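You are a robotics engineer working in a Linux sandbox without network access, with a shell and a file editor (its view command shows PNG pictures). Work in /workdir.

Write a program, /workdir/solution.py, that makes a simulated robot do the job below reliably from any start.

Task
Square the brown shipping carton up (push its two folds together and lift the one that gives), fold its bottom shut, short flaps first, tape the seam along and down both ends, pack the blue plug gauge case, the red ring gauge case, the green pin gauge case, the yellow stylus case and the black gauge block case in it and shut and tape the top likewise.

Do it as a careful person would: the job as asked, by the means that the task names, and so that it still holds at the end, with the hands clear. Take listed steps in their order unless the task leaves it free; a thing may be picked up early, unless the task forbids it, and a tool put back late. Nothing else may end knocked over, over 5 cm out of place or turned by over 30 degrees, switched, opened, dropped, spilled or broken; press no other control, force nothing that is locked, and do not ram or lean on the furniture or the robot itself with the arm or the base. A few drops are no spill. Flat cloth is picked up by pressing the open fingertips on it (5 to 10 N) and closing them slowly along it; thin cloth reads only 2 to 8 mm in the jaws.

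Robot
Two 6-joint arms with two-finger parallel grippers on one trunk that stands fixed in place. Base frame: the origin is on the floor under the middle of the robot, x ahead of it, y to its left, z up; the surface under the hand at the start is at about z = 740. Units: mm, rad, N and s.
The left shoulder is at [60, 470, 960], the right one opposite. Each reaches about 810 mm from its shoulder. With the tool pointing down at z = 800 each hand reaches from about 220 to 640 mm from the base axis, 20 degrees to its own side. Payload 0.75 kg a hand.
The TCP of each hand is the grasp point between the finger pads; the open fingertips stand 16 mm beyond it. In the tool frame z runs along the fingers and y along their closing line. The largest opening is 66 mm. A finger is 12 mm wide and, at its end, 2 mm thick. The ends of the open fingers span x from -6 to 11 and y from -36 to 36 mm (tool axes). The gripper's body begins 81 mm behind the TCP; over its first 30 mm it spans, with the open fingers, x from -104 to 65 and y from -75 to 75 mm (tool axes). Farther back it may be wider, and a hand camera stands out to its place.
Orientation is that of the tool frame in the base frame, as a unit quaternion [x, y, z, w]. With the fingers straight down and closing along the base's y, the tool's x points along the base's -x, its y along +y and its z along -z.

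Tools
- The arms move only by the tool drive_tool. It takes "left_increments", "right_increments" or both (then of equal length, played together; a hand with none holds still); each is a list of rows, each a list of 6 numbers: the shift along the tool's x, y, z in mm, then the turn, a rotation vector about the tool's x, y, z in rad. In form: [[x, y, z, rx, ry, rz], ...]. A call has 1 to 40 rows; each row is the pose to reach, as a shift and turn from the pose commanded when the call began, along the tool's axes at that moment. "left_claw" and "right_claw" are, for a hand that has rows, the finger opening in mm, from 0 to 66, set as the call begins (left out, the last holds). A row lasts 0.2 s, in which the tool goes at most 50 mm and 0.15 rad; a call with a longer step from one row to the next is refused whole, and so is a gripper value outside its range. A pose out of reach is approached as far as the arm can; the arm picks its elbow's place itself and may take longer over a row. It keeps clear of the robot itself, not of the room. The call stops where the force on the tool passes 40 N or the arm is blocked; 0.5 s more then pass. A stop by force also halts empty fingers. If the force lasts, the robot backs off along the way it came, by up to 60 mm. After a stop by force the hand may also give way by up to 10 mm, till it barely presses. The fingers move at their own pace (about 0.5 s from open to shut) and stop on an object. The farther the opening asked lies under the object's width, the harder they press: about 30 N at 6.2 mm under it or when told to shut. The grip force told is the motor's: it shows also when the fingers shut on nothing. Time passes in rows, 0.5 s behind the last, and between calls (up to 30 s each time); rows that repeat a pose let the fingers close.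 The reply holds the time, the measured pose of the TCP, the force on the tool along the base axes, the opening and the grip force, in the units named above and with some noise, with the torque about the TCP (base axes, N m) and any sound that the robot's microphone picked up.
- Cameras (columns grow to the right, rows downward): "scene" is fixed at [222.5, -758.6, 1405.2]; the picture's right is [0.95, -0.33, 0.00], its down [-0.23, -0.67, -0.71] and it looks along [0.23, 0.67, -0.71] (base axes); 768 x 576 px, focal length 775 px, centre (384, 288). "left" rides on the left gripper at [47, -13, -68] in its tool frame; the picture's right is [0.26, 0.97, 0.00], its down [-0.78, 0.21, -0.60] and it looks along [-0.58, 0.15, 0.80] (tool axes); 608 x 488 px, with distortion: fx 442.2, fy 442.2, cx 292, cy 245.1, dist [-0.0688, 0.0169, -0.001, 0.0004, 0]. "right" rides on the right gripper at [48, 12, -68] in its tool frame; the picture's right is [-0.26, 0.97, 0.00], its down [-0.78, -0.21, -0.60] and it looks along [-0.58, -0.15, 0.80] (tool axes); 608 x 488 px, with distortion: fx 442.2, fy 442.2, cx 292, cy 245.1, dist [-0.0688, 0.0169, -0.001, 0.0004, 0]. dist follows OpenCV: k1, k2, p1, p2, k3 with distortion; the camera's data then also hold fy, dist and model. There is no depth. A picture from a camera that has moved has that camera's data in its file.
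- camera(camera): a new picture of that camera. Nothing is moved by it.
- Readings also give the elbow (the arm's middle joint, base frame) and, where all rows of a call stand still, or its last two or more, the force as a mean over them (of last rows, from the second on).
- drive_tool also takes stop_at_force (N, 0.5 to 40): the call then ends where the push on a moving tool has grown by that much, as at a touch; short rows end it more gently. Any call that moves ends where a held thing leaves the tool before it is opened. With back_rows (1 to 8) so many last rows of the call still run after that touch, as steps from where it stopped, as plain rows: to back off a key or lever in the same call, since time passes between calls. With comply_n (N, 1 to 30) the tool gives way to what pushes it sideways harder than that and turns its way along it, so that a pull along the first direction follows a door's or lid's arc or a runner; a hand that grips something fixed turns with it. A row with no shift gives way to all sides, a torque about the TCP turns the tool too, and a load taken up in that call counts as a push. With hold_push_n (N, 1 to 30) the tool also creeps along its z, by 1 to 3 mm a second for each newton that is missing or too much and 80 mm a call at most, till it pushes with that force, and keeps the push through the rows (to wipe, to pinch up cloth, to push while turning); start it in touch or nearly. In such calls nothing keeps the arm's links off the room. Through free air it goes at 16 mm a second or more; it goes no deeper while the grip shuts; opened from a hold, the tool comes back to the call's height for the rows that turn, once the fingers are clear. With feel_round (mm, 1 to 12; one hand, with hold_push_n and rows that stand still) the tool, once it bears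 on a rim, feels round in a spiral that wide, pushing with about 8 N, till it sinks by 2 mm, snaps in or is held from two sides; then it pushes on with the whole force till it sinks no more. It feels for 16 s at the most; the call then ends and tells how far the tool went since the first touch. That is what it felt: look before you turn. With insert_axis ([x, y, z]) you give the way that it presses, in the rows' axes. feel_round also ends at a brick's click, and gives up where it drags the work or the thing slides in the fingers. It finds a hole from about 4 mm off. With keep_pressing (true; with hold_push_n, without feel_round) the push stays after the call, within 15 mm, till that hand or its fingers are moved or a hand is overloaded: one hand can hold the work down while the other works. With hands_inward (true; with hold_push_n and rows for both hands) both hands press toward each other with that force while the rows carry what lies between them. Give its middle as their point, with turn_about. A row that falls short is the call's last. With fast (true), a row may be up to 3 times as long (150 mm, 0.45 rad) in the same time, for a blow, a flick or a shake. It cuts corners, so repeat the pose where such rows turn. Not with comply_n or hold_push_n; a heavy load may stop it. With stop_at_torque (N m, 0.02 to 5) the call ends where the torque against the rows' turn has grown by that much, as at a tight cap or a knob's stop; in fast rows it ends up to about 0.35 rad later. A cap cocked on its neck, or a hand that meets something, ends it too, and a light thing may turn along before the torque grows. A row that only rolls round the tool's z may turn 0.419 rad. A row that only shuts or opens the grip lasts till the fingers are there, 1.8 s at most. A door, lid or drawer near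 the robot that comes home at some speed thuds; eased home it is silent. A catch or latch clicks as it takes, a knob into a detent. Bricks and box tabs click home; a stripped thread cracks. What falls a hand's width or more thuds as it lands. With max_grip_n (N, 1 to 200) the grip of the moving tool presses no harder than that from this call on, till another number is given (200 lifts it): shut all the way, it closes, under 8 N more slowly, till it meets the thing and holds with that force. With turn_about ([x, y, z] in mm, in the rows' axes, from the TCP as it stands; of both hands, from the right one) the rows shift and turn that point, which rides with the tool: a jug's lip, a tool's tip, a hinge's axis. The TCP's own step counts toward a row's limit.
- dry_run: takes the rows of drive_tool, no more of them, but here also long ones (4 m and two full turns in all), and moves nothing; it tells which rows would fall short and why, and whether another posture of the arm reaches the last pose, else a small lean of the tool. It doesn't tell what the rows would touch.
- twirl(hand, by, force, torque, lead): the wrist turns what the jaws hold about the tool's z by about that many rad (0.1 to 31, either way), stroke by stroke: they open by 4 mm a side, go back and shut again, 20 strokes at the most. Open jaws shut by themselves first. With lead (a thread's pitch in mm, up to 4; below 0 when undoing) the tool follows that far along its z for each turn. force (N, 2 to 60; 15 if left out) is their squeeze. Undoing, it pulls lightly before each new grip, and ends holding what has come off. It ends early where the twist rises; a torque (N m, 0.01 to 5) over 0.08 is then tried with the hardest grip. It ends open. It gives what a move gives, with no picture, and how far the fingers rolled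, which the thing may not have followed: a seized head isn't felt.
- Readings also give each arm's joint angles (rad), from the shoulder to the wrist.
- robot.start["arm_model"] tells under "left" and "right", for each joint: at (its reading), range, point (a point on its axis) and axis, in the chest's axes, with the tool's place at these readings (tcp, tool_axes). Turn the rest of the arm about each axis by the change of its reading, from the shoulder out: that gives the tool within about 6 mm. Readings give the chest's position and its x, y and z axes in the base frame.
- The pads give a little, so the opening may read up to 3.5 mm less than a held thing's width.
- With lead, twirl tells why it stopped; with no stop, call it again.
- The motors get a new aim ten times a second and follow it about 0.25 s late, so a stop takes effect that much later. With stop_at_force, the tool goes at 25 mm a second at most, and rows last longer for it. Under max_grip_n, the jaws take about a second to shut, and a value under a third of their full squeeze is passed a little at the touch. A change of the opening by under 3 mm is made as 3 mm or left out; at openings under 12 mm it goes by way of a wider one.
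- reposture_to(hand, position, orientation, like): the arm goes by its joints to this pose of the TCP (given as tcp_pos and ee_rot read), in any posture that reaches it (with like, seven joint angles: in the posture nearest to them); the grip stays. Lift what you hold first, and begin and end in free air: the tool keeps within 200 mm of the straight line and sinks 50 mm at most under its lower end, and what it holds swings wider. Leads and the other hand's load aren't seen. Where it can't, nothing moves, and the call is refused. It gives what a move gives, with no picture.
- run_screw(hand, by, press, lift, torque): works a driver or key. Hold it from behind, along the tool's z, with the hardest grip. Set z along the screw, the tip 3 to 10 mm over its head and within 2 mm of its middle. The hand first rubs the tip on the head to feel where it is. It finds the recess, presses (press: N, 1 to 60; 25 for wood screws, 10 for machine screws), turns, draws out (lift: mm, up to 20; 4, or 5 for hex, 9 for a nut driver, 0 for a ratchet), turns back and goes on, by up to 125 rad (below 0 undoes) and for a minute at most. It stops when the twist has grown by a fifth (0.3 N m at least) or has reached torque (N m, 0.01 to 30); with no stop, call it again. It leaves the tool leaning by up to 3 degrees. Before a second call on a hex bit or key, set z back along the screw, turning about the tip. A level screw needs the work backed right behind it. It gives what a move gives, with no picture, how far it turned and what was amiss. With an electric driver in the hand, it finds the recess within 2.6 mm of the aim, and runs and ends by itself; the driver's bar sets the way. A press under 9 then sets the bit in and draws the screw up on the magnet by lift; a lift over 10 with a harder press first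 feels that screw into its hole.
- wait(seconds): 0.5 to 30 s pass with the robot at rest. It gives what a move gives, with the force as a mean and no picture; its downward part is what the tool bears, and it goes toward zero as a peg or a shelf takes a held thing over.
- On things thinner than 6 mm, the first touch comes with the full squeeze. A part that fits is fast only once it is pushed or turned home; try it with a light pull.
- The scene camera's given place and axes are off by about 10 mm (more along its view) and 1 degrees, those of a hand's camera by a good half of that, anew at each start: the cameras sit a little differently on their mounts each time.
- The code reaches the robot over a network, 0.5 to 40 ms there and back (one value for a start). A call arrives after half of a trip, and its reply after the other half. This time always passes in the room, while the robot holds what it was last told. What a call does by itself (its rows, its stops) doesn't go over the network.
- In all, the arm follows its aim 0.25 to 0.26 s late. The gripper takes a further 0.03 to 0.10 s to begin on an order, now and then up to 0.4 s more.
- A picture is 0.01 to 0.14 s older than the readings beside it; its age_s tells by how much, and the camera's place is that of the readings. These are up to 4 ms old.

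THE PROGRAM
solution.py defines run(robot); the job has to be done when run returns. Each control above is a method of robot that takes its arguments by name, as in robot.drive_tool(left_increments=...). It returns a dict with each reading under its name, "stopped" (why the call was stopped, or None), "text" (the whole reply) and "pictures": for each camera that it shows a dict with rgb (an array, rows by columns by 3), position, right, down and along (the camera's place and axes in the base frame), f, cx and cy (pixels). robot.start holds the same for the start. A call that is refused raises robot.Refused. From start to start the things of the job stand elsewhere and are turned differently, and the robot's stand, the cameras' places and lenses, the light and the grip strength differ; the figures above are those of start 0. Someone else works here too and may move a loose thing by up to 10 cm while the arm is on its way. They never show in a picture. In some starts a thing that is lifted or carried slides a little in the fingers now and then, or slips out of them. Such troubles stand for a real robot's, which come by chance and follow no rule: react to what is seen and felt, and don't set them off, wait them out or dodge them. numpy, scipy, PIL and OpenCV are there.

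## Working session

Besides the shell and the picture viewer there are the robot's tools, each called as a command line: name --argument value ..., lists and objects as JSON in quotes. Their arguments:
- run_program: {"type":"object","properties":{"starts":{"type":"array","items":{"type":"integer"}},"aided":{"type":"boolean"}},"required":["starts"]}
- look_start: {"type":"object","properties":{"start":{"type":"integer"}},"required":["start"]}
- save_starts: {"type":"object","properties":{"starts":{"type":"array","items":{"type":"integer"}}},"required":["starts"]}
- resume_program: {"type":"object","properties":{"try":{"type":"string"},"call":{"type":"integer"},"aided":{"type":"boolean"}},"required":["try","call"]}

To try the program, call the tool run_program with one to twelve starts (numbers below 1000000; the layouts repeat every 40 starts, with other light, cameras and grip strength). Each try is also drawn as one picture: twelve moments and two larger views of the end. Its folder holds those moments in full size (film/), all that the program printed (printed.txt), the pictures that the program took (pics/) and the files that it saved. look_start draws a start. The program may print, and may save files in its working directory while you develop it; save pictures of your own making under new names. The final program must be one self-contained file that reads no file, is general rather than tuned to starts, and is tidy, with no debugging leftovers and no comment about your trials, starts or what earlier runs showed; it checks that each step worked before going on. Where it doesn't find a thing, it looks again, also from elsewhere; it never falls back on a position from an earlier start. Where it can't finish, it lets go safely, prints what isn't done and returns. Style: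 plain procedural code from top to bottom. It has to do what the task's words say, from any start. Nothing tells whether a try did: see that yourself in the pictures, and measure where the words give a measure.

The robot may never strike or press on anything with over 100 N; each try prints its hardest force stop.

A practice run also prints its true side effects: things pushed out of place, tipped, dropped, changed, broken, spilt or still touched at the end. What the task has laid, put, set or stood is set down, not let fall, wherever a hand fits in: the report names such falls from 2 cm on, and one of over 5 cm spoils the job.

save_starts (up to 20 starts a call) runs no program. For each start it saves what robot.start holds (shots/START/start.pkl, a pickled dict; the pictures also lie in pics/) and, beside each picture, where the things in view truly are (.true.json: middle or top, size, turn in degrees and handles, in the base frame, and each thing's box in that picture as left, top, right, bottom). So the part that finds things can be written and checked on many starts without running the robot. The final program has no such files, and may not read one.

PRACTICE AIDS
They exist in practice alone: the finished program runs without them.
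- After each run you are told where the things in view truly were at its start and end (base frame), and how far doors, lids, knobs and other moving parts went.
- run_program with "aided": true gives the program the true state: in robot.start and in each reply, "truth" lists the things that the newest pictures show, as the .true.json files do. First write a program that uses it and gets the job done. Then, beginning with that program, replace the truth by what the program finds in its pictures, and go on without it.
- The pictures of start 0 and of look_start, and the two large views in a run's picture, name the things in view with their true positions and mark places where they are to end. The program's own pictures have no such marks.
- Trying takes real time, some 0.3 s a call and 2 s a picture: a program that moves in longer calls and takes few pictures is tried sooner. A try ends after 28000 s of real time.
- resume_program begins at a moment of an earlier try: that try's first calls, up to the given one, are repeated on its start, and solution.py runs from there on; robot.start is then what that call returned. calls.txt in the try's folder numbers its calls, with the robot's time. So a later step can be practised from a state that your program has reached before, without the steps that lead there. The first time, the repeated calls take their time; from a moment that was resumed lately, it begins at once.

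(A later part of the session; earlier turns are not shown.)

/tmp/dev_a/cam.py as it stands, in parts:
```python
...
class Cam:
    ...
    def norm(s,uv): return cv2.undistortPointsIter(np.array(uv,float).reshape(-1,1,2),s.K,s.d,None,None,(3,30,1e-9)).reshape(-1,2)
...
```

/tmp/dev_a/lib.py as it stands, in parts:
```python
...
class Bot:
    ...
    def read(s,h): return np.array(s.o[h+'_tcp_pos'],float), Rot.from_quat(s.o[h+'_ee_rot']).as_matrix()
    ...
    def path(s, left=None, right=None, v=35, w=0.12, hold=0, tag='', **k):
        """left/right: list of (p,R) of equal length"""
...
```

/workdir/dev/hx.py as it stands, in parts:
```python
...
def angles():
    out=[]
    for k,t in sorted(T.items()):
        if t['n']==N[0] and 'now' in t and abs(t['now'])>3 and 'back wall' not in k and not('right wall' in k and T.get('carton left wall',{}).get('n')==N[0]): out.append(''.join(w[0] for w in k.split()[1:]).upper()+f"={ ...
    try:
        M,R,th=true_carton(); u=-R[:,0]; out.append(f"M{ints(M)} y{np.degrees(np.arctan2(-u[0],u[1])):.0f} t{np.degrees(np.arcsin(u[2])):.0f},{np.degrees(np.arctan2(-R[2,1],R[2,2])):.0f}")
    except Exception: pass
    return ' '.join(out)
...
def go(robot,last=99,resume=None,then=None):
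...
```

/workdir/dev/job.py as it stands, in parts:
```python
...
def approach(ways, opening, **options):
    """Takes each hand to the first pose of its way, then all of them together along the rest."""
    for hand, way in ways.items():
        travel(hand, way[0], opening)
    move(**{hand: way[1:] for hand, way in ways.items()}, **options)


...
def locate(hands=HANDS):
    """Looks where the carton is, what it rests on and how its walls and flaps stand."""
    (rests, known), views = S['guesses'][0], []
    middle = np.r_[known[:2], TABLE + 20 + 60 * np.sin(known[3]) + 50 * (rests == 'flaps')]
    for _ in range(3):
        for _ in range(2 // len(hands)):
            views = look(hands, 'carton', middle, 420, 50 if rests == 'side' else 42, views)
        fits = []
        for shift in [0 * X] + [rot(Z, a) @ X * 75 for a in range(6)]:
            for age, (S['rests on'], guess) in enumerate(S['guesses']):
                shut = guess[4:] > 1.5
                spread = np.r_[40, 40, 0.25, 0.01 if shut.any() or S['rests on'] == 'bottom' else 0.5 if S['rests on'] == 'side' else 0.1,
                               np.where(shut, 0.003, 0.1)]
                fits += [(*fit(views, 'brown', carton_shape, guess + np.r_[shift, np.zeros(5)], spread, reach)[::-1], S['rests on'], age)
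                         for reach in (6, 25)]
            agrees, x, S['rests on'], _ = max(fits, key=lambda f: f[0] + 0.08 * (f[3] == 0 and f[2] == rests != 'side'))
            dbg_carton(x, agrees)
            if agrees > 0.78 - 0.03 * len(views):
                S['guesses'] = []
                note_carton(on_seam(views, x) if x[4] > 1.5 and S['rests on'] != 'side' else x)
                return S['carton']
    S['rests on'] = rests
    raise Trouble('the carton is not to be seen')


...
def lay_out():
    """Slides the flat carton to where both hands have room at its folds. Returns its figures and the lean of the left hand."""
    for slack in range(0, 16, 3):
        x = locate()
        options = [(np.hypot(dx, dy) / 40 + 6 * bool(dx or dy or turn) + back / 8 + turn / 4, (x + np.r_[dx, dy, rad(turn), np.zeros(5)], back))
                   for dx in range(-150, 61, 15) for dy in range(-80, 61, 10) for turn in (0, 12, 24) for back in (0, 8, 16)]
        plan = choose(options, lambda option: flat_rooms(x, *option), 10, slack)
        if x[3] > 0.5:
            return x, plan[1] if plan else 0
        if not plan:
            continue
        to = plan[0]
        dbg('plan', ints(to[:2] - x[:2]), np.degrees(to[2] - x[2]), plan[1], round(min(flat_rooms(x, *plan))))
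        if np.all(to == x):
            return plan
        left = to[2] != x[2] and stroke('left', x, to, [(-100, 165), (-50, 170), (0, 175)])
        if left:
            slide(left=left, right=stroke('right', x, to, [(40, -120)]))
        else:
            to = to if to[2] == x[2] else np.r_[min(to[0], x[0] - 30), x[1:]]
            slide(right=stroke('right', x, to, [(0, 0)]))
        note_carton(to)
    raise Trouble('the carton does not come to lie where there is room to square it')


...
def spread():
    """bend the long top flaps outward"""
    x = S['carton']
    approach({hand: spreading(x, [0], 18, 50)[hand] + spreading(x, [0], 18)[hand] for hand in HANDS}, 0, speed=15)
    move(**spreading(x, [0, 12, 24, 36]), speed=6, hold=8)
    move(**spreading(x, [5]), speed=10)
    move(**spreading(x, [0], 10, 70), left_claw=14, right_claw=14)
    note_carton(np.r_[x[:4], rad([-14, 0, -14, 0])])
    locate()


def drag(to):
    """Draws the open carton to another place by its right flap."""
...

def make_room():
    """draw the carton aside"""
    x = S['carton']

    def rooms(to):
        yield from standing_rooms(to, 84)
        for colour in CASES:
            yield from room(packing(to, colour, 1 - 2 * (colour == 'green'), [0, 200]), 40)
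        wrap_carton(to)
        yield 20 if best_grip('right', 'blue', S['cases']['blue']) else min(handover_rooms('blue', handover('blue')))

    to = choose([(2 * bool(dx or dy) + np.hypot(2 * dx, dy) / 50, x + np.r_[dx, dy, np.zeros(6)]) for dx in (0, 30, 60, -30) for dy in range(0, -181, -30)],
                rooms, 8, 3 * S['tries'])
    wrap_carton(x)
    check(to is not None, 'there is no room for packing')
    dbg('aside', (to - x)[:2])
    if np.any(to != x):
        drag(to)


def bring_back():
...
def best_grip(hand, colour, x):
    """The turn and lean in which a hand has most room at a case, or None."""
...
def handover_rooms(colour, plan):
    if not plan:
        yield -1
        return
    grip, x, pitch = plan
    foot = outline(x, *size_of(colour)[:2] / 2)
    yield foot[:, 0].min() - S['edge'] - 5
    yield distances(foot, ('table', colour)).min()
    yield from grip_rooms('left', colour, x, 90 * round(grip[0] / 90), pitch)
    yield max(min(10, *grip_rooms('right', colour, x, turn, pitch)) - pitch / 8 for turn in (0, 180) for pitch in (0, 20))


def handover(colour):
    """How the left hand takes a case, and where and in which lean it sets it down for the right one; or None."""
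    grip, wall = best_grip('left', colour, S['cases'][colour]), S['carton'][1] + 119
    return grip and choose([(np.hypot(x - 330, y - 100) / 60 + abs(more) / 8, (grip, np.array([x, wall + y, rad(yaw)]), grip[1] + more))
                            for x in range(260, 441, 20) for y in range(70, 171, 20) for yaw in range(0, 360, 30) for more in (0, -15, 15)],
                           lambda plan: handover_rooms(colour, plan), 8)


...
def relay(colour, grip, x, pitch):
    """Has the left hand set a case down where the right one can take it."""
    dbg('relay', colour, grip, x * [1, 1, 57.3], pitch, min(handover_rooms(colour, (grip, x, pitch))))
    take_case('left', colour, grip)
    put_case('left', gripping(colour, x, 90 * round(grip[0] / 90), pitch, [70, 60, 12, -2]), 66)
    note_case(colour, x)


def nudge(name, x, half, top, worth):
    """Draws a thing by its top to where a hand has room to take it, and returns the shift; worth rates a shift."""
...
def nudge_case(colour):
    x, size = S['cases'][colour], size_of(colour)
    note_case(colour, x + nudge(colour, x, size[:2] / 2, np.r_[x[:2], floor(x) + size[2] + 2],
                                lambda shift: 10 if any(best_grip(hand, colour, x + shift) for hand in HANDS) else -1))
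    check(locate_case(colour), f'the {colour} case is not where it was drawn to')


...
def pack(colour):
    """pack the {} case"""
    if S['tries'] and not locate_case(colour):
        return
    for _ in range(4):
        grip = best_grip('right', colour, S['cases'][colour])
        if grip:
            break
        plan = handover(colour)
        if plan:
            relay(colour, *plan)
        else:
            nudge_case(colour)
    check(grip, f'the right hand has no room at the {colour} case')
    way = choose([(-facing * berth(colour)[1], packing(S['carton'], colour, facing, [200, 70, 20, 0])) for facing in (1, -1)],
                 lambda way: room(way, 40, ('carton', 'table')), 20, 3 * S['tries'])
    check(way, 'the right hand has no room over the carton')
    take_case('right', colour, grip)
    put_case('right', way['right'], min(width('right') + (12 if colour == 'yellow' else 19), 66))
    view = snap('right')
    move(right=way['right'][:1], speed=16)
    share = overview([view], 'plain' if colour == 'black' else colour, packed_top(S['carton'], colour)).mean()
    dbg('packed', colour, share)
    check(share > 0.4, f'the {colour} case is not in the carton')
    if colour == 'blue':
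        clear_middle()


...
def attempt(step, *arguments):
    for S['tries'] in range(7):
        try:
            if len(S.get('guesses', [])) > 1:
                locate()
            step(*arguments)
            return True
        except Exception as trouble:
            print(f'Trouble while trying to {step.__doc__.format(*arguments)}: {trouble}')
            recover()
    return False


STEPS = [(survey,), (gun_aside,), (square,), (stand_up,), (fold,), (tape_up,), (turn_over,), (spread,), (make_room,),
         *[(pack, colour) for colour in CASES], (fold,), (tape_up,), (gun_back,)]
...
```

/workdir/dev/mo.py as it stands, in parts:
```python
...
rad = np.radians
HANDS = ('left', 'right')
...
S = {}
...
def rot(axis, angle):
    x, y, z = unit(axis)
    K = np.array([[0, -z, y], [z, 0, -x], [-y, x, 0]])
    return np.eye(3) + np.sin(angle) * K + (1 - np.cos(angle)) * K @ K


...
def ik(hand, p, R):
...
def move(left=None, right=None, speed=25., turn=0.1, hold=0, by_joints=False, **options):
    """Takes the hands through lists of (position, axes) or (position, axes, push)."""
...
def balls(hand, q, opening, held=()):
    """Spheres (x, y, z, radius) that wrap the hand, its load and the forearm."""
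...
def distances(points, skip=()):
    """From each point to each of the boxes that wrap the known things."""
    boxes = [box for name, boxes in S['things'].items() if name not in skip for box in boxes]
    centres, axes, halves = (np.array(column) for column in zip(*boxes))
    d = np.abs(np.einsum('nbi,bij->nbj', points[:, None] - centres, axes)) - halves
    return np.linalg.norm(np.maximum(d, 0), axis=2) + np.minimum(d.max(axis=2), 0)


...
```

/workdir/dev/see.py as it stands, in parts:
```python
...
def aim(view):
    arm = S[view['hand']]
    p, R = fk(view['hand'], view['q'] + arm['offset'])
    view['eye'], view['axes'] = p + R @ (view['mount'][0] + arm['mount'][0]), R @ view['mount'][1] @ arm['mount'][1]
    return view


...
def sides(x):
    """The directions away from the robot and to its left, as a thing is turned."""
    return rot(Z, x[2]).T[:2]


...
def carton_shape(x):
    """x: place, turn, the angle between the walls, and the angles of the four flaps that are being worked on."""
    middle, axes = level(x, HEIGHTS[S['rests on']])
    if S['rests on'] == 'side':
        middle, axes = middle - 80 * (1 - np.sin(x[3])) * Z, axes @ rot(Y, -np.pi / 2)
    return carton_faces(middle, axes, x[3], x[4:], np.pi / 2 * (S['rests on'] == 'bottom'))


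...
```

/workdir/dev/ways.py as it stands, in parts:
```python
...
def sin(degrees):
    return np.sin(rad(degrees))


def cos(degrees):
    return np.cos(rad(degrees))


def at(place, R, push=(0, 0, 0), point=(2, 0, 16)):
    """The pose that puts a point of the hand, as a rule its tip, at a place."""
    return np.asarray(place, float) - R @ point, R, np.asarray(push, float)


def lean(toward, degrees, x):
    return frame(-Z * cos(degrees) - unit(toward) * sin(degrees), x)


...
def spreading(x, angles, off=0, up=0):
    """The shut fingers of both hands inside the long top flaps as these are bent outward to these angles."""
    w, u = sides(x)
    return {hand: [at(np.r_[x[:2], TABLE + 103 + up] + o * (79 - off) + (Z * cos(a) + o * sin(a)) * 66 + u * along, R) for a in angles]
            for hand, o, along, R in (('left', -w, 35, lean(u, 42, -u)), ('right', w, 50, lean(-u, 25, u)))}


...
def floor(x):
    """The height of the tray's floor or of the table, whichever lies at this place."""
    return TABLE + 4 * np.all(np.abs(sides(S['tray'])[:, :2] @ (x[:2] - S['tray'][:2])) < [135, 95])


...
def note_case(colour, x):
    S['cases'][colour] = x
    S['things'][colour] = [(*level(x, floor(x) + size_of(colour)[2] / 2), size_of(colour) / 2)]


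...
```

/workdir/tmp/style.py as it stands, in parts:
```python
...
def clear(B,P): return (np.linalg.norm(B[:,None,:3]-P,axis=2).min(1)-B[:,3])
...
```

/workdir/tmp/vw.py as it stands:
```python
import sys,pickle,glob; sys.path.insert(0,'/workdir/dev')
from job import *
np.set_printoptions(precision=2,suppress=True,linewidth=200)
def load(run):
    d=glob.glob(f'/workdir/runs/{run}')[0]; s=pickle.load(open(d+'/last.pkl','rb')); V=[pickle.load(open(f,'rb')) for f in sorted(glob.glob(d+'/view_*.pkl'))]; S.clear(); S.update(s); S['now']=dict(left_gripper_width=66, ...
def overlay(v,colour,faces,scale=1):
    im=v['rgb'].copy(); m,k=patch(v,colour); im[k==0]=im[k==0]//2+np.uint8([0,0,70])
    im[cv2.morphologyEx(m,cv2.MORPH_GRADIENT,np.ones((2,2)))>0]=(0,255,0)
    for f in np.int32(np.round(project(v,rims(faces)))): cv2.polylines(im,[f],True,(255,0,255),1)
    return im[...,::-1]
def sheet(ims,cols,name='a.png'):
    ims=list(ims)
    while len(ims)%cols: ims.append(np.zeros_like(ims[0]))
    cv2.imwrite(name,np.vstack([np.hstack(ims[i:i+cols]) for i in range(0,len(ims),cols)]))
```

```bash
cd /workdir && cat tmp/ed.py && python3 - <<'E'
def sub(p,a,b):
    s=open(p).read(); assert s.count(a)==1,(a,s.count(a)); open(p,'w').write(s.replace(a,b))
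J='dev/job.py'
sub(J,'''def make_room():
    """draw the carton aside"""''','''def make_room(first):
    """draw the carton aside"""''')
sub(J,'''        yield 20 if best_grip('right', 'blue', S['cases']['blue']) else min(handover_rooms('blue', handover('blue')))
''','''        yield max(fetching_room(first, S['cases'][first]), 0)
''')
sub(J,'''    if np.any(to != x):
        drag(to)
''','''    if np.any(to != x):
        drag(to)
    return np.any(to != x)
''')
sub(J,'''    if not plan:
        yield -1
        return
    grip, x, pitch = plan
''','''    grip, x, pitch = plan
''')
sub(J,'''def handover(colour):
    """How the left hand takes a case, and where and in which lean it sets it down for the right one; or None."""
    grip, wall = best_grip('left', colour, S['cases'][colour]), S['carton'][1] + 119
''','''def handover(colour, place):
    """How the left hand takes a case, and where and in which lean it sets it down for the right one; or None."""
    grip, wall = best_grip('left', colour, place), S['carton'][1] + 119
''')
sub(J,'''                            for x in range(260, 441, 20) for y in range(70, 171, 20) for yaw in range(0, 360, 30) for more in (0, -15, 15)],
                           lambda plan: handover_rooms(colour, plan), 8)
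''','''                            for x in range(260, 441, 10) for y in range(70, 171, 20) for yaw in range(0, 360, 30) for more in (0, -15, 15)],
                           lambda plan: handover_rooms(colour, plan), 8, 2 + S['tries'])


def fetching_room(colour, place):
    """The room that there is for getting a case from this place into the right hand."""
    if best_grip('right', colour, place):
        return 10
    plan = handover(colour, place)
    return min(handover_rooms(colour, plan)) if plan else -1
''')
sub(J,'''    note_case(colour, x + nudge(colour, x, size[:2] / 2, np.r_[x[:2], floor(x) + size[2] + 2],
                                lambda shift: 10 if any(best_grip(hand, colour, x + shift) for hand in HANDS) else -1))
''','''    note_case(colour, x + nudge(colour, x, size[:2] / 2, np.r_[x[:2], floor(x) + size[2] + 2],
                                lambda shift: max(3 * fetching_room(colour, x + shift), 0 if best_grip('left', colour, x + shift) else -1)))
''')
sub(J,'''        plan = handover(colour)
        if plan:
            relay(colour, *plan)
        else:
            nudge_case(colour)
''','''        plan = handover(colour, S['cases'][colour])
        if plan:
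            relay(colour, *plan)
        elif not make_room(colour):
            nudge_case(colour)
''')
sub(J,"(spread,), (make_room,),","(spread,), (make_room, 'blue'),")
E
cat > tmp/sp2.py <<'E'
from vw import *
import job,time
job.dbg=lambda *a:print('dbg',*a)
def sp(x,angles,off,up,yl,yr,al=35,ar=50):
    w,u=sides(x)
    return {hand: [at(np.r_[x[:2], TABLE + 103 + up] + o * (79 - off) + (Z * cos(a) + o * sin(a)) * 66 + u * along, R) for a in angles]
            for hand, o, along, R in (('left', -w, al, lean(u, 42, -u)@rot(Z,rad(yl))), ('right', w, ar, lean(-u, 25, u)@rot(Z,rad(yr))))}
for f in sorted(glob.glob('/workdir/runs/07[79]_*/at_*_7.pkl'))[:1]:
    S.clear(); S.update(pickle.load(open(f,'rb'))); S['now']=dict(left_gripper_width=0,right_gripper_width=0); x=S['carton']; print(f[14:],x[:2].round())
    for yl,yr in ((0,0),(45,-45),(60,-60),(45,-90),(60,-90),(90,-90),(-90,-90),(60,-45)):
        W=[sp(x,[a],o,up,yl,yr) for a,o,up in((0,18,50),(0,18,0),(36,0,0),(0,10,70))]; g=[]; c=[]
        for w in W:
            A,B=(balls(k,ik(k,*w[k][0][:2]),0) for k in HANDS); g.append((np.linalg.norm(A[:,None,:3]-B[:,:3],axis=2)-A[:,3:]-B[:,3]).min())
            c.append([round((distances(b[6:,:3],[k for k in S['things'] if k!='carton'])-b[6:,3:]).min()) for b in (A,B)])
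        print(yl,yr,np.round(g),c)
f=glob.glob('/workdir/runs/079_start3218/at_*_9.pkl')[0]; S.clear(); S.update(pickle.load(open(f,'rb'))); S['now']=dict(left_gripper_width=66,right_gripper_width=66)
S['things'].pop('blue'); job.drag=lambda to:print('drag',to[:2])
for c in ('red','green','yellow','black'):
    t=time.time(); print(c,handover(c,S['cases'][c]),fetching_room(c,S['cases'][c]),time.time()-t)
t=time.time(); print(job.make_room('red'),time.time()-t)
E
cd tmp && time python3 sp2.py; cat mock.py | head -70
```

```text
def sub(f,a,b,n=1):
    f='/workdir/dev/%s.py'%f if '/' not in f else f
    s=open(f).read(); assert s.count(a)>=1,(f,a); open(f,'w').write(s.replace(a,b) if n==0 else s.replace(a,b,n))
def between(f,a,b,new):
    f='/workdir/dev/%s.py'%f if '/' not in f else f
    s=open(f).read(); i=s.index(a); j=s.index(b,i+1) if b else len(s); open(f,'w').write(s[:i]+new+s[j:])
077_start1000/at_222_7.pkl [ 429. -165.]
0 0 [ 27.  27. 113.  40.] [[71, 87], [33, 39], [26, 32], [86, 106]]
45 -45 [  2.   2. 105.  14.] [[67, 101], [21, 52], [25, 28], [87, 120]]
60 -60 [  5.   5. 107.  18.] [[63, 96], [17, 52], [24, 25], [82, 113]]
45 -90 [ 19.  19. 102.  27.] [[67, 86], [21, 37], [25, 32], [87, 105]]
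60 -90 [ 21.  21. 110.  31.] [[63, 86], [17, 37], [24, 32], [82, 105]]
90 -90 [22. 22. 82. 30.] [[61, 86], [16, 37], [20, 32], [80, 105]]
-90 -90 [21. 21. 99. 25.] [[61, 86], [16, 37], [17, 32], [80, 105]]
60 -45 [  6.   6. 109.  20.] [[63, 101], [17, 52], [24, 28], [82, 120]]
red ((70, -30), array([310.  ,  31.07,   4.71]), -30) -0.5000000000002274 4.359246730804443
green ((270, 20), array([390.  ,  31.07,   0.  ]), 20) 10 2.451603651046753
yellow ((0, 0), array([300.  ,  71.07,   1.57]), 0) 4.0 4.727241277694702
black ((0, 10), array([310.  ,  51.07,   3.14]), 10) 5.904990517776 2.1077792644500732
dbg aside [  0. -90.]
drag [ 383.58 -267.93]
True 13.643157720565796
"""kinematic dry run of the whole job over the saved layouts"""
from world import *
import mo,job,see,inspect,time,traceback
from job import *
LOG=[]
def stack(): return [f.function for f in inspect.stack(0)]
class Mock:
    start={}
    class Refused(Exception): pass
    def __init__(s): s.t=0
    def rep(s):
        o={}
        for h in HANDS:
            p,R=goal(h); o[h+'_tcp_pos']=p; o[h+'_ee_rot']=Rotation.from_matrix(R).as_quat(); o[h+'_joint angles']=[0]*7
        return dict(o,stopped=None,heard='snap' if any(f.function=='listen' and f.frame.f_locals['speed']==15 for f in inspect.stack(0)) else 'rip '*9,time_s=s.t)
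    def drive_tool(s,**k):
        o=s.rep(); s.t+=0.5+0.2*max(len(k.get(h+'_increments',[])) for h in HANDS)
        for h in HANDS:
            if h+'_claw' in k:
                w=k[h+'_claw']
                if w==0:
                    fs=stack()
                    if 'travel' not in fs: w=22 if 'grip_gun' in fs else (30 if [f.frame.f_locals for f in inspect.stack(0) if f.function=='fetch_gun'][0]['grip'][0]>45 else 22) if 'fetch_gun' in fs and 'slide' not in fs else 45 if 'take_case' in fs else 3
                    if w==45 and 'take_case' in fs: L=[f.frame.f_locals for f in inspect.stack(0) if f.function=='take_case'][0]; w=L['size'][1-round(L['grip'][0]/90)%2]
                o[h+'_gripper_width']=w
        return o
    def wait(s,seconds): s.t+=seconds; return s.rep()
    def reposture_to(s,**k): return s.rep()
def run(s,seed=0,verbose=False,noise=1):
    x=world(s,seed); rb=S['robot']=Mock(); rng=np.random.default_rng(seed+s); LOG.clear()
    S.update({'gun home':S['gun place'].copy(),'dbg':(0,0),'guesses':[],'gun seen':True}); note_carton(x)
    for h,sg in zip(HANDS,(1,-1)):
        S[h].update(q=np.array(SURVEY[h][-1]),slip=np.zeros(6),trim=np.zeros(6),push=np.zeros(3),offset=rng.normal(size=6)*0.012*noise,
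           lens=(np.array([47.4,-12.5*sg,-67.7]),np.array([[.256*sg,-.776,-.577],[.967,.205*sg,.153*sg],[0,-.597,.803]])))
        S[h]['sent']=command(h,S[h]['q'],np.zeros(3))
    mo.joints=lambda h:S[h]['q']
    S['now'].update(rb.rep())
    def snap(h): p,R=pose(h); return dict(eye=p+R@S[h]['lens'][0],axes=R@S[h]['lens'][1],hand=h)
    job.snap=snap
    job.overview=lambda *a:np.ones(2)
    def fit(views,colour,shape,guess,spread,*a,**k):
        if shape is held_shape: return np.array([26+rng.uniform(-4,5)*noise,253,0,0,0]),1.
        if shape is carton_shape:
            fs=stack(); d=0 if 'lay_out' in fs else noise*np.r_[rng.normal(size=2)*3,rng.normal()*0.03,np.zeros(5)]
            return guess+d,1.-0.3*(not np.allclose(guess,S['guesses'][0][1]))
        return guess,1.
    job.fit=fit; job.on_seam=lambda v,x:x; job.tape_tint=lambda v,x,o:1.
    job.find=lambda views,colour,shape,*a: S['gun place'] if shape is gun_shape else S['cases'][colour]
    f=lambda v: '['+' '.join('%d'%round(a) for a in v)+']' if isinstance(v,(np.ndarray,tuple)) else '%.0f'%v if isinstance(v,float) else str(v)
    job.dbg=lambda *a: LOG.append('az%d el%d m%d'%(np.degrees(np.arctan2(a[3][1],a[3][0])),np.degrees(np.arcsin(a[3][2]/380)),margin('right',*beside(114)[:2]))) if a and a[0]=='held' else LOG.append(' '.join(map(f,a))) if a and a[0] in('stand at','plan','aside','nudge','held','gun room','fetch') else None
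    job.dbg_carton=job.dbg_gun=lambda *a:None; job.truly=lambda *a:''; job.true_gun=lambda:''; job.ints=f
    t0=time.time(); res='ok'
    for i,(step,*a) in enumerate(job.STEPS[1:],1):
        t1=rb.t
        try: step(*a)
        except Trouble as e:
            res=f'FAIL {i} {step.__name__}{a} {e} '+str([f'{f.name}:{f.lineno}' for f in traceback.extract_tb(e.__traceback__)[1:] if f.filename.endswith('job.py') and f.name!='check']); break
        if verbose: print(i,step.__name__,round(rb.t-t1),round(time.time()-t0))
    return f'{s} {res} T{rb.t:.0f} cpu{time.time()-t0:.0f}'
if __name__=='__main__':
    for s in sys.argv[1:]:
        print(run(int(s),verbose=len(sys.argv)==2),'|','; '.join(LOG),flush=True)
real	0m27.675s
user	0m27.791s
sys	0m0.045s
```

```bash
cd /workdir && python3 - <<'E'
import sys; sys.path.insert(0,'tmp')
from ed import *
sub('ways','''    """The shut fingers of both hands inside the long top flaps as these are bent outward to these angles."""''','''    """The edges of both hands' shut fingers inside the long top flaps as these are bent outward to these angles."""''')
sub('ways',"(('left', -w, 35, lean(u, 42, -u)), ('right', w, 50, lean(-u, 25, u)))}","(('left', -w, 35, lean(u, 42, -u) @ rot(Z, rad(60))), ('right', w, 50, lean(-u, 25, u) @ rot(Z, rad(-90))))}")
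sub('job',"spreading(x, [0, 12, 24, 36]), speed=6, hold=8)\n    move(**spreading(x, [5]), speed=10)","spreading(x, [0, 11, 22, 33]), speed=6, hold=8)\n    move(**spreading(x, [22, 11, 3]), speed=6)")
sub('job',"if agrees > 0.78 - 0.03 * len(views):","if agrees > 0.78 - 0.03 * len(views) - 0.015 * S['tries']:")
sub('job',"if len(S.get('guesses', [])) > 1:","if len(S.get('guesses', [])) > 1 and step != finish:")
E
grep -n -A32 "^def tints" dev/see.py; grep -n -A34 "^def fit" dev/see.py; cd tmp; python3 - <<'E'
from vw import *
V=[aim(v) for v in load('079_start3007') if 219<=v['n']<=228]; x=np.r_[416,-184,rad([-1.5,88,1,0,0,1])]; S['rests on']='bottom'
sheet([cv2.resize(overlay(v,'brown',carton_shape(x)),(456,366)) for v in V],3,'mt.png')
E
```

```text
139:def tints(view):
140-    """Hue in degrees, colourfulness and lightness of each pixel, with the bare table as white."""
141-    if 'tints' not in view:
142-        rgb = cv2.GaussianBlur(view['rgb'].astype(np.float32), (0, 0), 0.9) / S[view['hand']]['white']
143-        a, b = np.log((rgb[..., 0] + 8) / (rgb[..., 1] + 8)), np.log((rgb[..., 1] + 8) / (rgb[..., 2] + 8))
144-        light = rgb.max(axis=2)
145-        view['tints'] = np.degrees(np.arctan2(b, a)), np.hypot(a, b), light / max(np.percentile(light, 97), 190)
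146-    return view['tints']
147-
148-
149-def filled(mask, convex=False):
150-    for outline in cv2.findContours(mask, cv2.RETR_EXTERNAL, cv2.CHAIN_APPROX_SIMPLE)[0]:
151-        cv2.fillPoly(mask, [cv2.convexHull(outline) if convex and cv2.contourArea(outline) < 40000 else outline], 1)
152-    return mask
153-
154-
155-def patch(view, colour):
156-    """Where a picture shows this colour, and where it can be told at all."""
157-    hue, strength, light = tints(view)
158-    hues, strengths, lights = COLOURS[colour]
159-    mask = np.uint8((hue >= hues[0]) & (hue <= hues[1]) & (strength >= strengths[0]) & (strength <= strengths[1]) & (light >= lights[0]) & (light <= lights[1]))
160-    known = S[view['hand']]['clear'] // 255 if hues == ANY else np.uint8((light > 0.36) | (mask > 0))
161-    if colour == 'label':
162-        mask = dark_labels(light, mask & known)
163-    mask = cv2.morphologyEx(cv2.morphologyEx(mask & known, cv2.MORPH_OPEN, np.ones((2, 2))), cv2.MORPH_CLOSE, np.ones((5, 5)))
164-    if colour not in ('brown', 'white', 'plain'):
165-        mask = filled(mask, colour in CASES)
166-    known = cv2.morphologyEx(cv2.morphologyEx(known | mask, cv2.MORPH_CLOSE, np.ones((5, 5))), cv2.MORPH_OPEN, np.ones((5, 5)))
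167-    return mask, cv2.erode(known, np.ones((7, 7)), borderValue=0)
168-
169-
170-def dark_labels(light, plain):
171-    """The white labels that have a dark, colourless rim: the black case is known by its label."""
216:def fit(views, colour, shape, guess, spread, reach=25, slack=3):
217-    """Moves a shape till its outline lies on the outline of a colour. Returns its figures and the share of the outline that agrees."""
218-    maps = []
219-    for view in views:
220-        mask, known = patch(view, colour)
221-        far = cv2.distanceTransform(1 - (cv2.morphologyEx(mask, cv2.MORPH_GRADIENT, cv2.getStructuringElement(cv2.MORPH_CROSS, (3, 3))) & known), cv2.DIST_L2, 5)
222-        maps.append((view, np.minimum(far + 0.5, 200) * (1 - 2. * mask), known))
223-
224-    def misses(x):
225-        points = rims(shape(guess + x * spread))
226-        return np.r_[np.concatenate([map_coordinates(far, project(v, points[on]).T[::-1], order=1, mode='nearest') for (v, far, _), on in zip(maps, chosen)]), x]
227-
228-    x = np.zeros(len(guess))
229-    for scale in np.maximum(reach / 2.5 ** np.arange(5), 1.5):
230-        points, chosen = rims(shape(guess + x * spread)), []
231-        for view, _, known in maps:
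232-            pixels = np.int32(np.round(project(view, points)))
233-            drawn = np.zeros_like(known)
234-            for face in pixels:
235-                cv2.fillPoly(drawn, [face], 1)
236-            drawn = filled(cv2.morphologyEx(drawn, cv2.MORPH_CLOSE, np.ones((9, 9))))
237-            rim = known & (1 - cv2.erode(drawn, np.ones((3, 3))))
238-            chosen.append(rim[np.clip(pixels[..., 1], 0, len(rim) - 1), np.clip(pixels[..., 0], 0, rim.shape[1] - 1)] > 0)
239-        if sum(on.sum() for on in chosen) < 12:
240-            return guess, 0.
241-        x = least_squares(misses, x, loss='cauchy', f_scale=scale, bounds=(-3, 3), max_nfev=8).x
242-    return guess + x * spread, np.mean(np.abs(misses(x)[:-len(x)]) < slack)
243-
244-
245-def level(x, z):
246-    return np.array([x[0], x[1], z]), rot(Z, x[2])
247-
248-
249-def sides(x):
250-    """The directions away from the robot and to its left, as a thing is turned."""
```

View /workdir/tmp/mt.png

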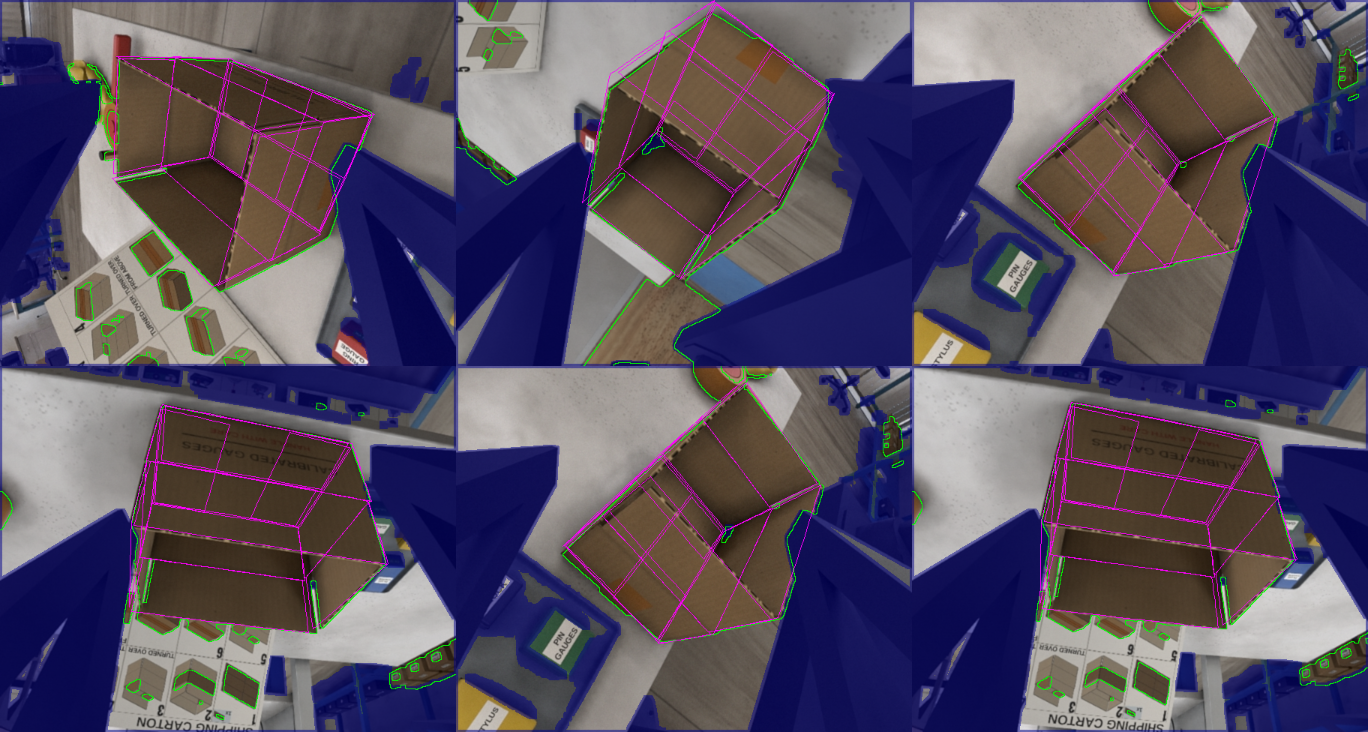

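```bash
cd /workdir/tmp && (OMP_NUM_THREADS=1 nohup python3 mock.py $(seq 0 39) > mock_a.txt 2>&1 &) ; cd .. && cat > solution.py <<'E'
import sys; sys.path.insert(0,'/workdir/dev')
from hx import *
def probe():
    for k in range(4):
        x=S['carton']
        approach({hand: spreading(x, [0], 18, 50)[hand] + spreading(x, [0], 18)[hand] for hand in HANDS}, 0, speed=15)
        for _ in range(3):
            move(**spreading(x, [0, 11, 22, 33+4*k]), speed=6, hold=2); move(**spreading(x, [22, 11, 3]), speed=6+4*k)
        move(**spreading(x, [0], 10, 70), left_claw=14, right_claw=14)
def run(robot): go(robot,7,('079_start3007',228),probe)
E
```

```text
(no output)
```

resume_program --try "079_start3007" --call 228 --aided true

```text
start 3007: the program ran to its end; ended at 838 s after 94 calls; force stops 0; side effects: none; picture: runs/081_start3007/film.png
truly, at the start (base frame, mm): brown shipping carton middle [500.0, -200.0, 742.0], turned -80.0 degrees; blue plug gauge case middle [583.0, 113.0, 758.0], turned -85.0 degrees; brown shipping carton inside top [456.0, -208.0, 823.0], turned -80.0 degrees; red ring gauge case middle [610.0, 29.0, 759.0], turned -85.0 degrees; green pin gauge case middle [449.0, 16.0, 760.0], turned -85.0 degrees; yellow stylus case middle [457.0, 102.0, 757.0], turned -85.0 degrees; black gauge block case middle [529.0, 22.0, 758.0], turned -85.0 degrees; brown shipping carton front bottom flap middle [410.0, -216.0, 742.0], turned to 0.0 degrees (shut 90.0, open 0.0); brown shipping carton left bottom flap middle [407.0, -181.0, 748.0], turned to 0.0 degrees (shut 90.0, open 0.0); brown shipping carton back bottom flap middle [439.0, -374.0, 751.0], turned to 0.0 degrees (shut 90.0, open 0.0); brown shipping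 carton left wall middle [493.0, -165.0, 748.0], turned to 2.0 degrees (shut 90.0, open 0.0); grey outgoing tray middle [525.0, 62.0, 748.0], turned -85.0 degrees; brown shipping carton back wall middle [529.0, -357.0, 751.0], turned to 178.0 degrees (shut 90.0, open 0.0); brown shipping carton left top flap middle [579.0, -150.0, 748.0], turned to 0.0 degrees (shut 90.0, open 0.0); brown shipping carton front top flap middle [590.0, -183.0, 742.0], turned to 0.0 degrees (shut 90.0, open 0.0); brown shipping carton back top flap middle [619.0, -341.0, 751.0], turned to 0.0 degrees (shut 90.0, open 0.0)
truly, at the end (base frame, mm): brown shipping carton middle [488.0, -172.0, 792.0], turned -90.0 degrees; blue plug gauge case middle [583.0, 113.0, 758.0], turned -85.0 degrees; red ring gauge case middle [610.0, 29.0, 759.0], turned -85.0 degrees; green pin gauge case middle [449.0, 16.0, 760.0], turned -85.0 degrees; yellow stylus case middle [457.0, 102.0, 757.0], turned -85.0 degrees; black gauge block case middle [529.0, 22.0, 758.0], turned -85.0 degrees; brown shipping carton front top flap middle [506.0, -172.0, 879.0], turned to -26.5 degrees (shut 90.0, open 0.0); brown shipping carton back top flap middle [314.0, -179.0, 882.0], turned to -14.8 degrees (shut 90.0, open 0.0); brown shipping carton left top flap middle [405.0, -59.0, 880.0], turned to 1.3 degrees (shut 90.0, open 0.0); brown shipping carton right top flap middle [407.0, -291.0, 880.0], turned to 1.3 degrees (shut 90.0, open 0.0); brown shipping carton back wall middle [324.0, -179.0, 792.0], turned to 92.4 degrees (shut 90.0, open 0.0); brown shipping carton left wall middle [405.0, -58.0, 792.0], turned to 87.6 degrees (shut 90.0, open 0.0); brown shipping carton front bottom flap middle [447.0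, -172.0, 742.0], turned to 90.1 degrees (shut 90.0, open 0.0); brown shipping carton back bottom flap middle [365.0, -179.0, 742.0], turned to 90.0 degrees (shut 90.0, open 0.0); brown shipping carton left bottom flap middle [407.0, -99.0, 746.0], turned to 89.8 degrees (shut 90.0, open 0.0); brown shipping carton right wall middle [406.0, -292.0, 792.0], turned to 87.6 degrees (shut 90.0, open 0.0)
truly, parts that move: brown shipping carton front bottom flap turns from 90 (shut) to 0 (open) degrees: 0 at the start, 0 to 90.3 on the way, 90.1 at the end; brown shipping carton left bottom flap turns from 90 (shut) to 0 (open) degrees: 0 at the start, 0 to 90 on the way, 89.8 at the end; brown shipping carton back bottom flap turns from 90 (shut) to 0 (open) degrees: 0 at the start, 0 to 90 on the way, 90 at the end; brown shipping carton left wall turns from 90 (shut) to 0 (open) degrees: 2 at the start, 2 to 87.6 on the way, 87.6 at the end; brown shipping carton back wall turns from 90 (shut) to 0 (open) degrees: 178 at the start, 92.4 to 178 on the way, 92.4 at the end; brown shipping carton left top flap turns from 90 (shut) to 0 (open) degrees: 0 at the start, 0 to 1.4 on the way, 1.3 at the end; brown shipping carton front top flap turns from 90 (shut) to 0 (open) degrees: 0 at the start, -50.5 to 0 on the way, -26.5 at the end; brown shipping carton back top flap turns from 90 (shut) to 0 (open) degrees: 0 at the start, -30.7 to 1.1 on the way, -14.8 at the end
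Trouble while trying to bend the long top flaps outward: the carton is not to be seen
```

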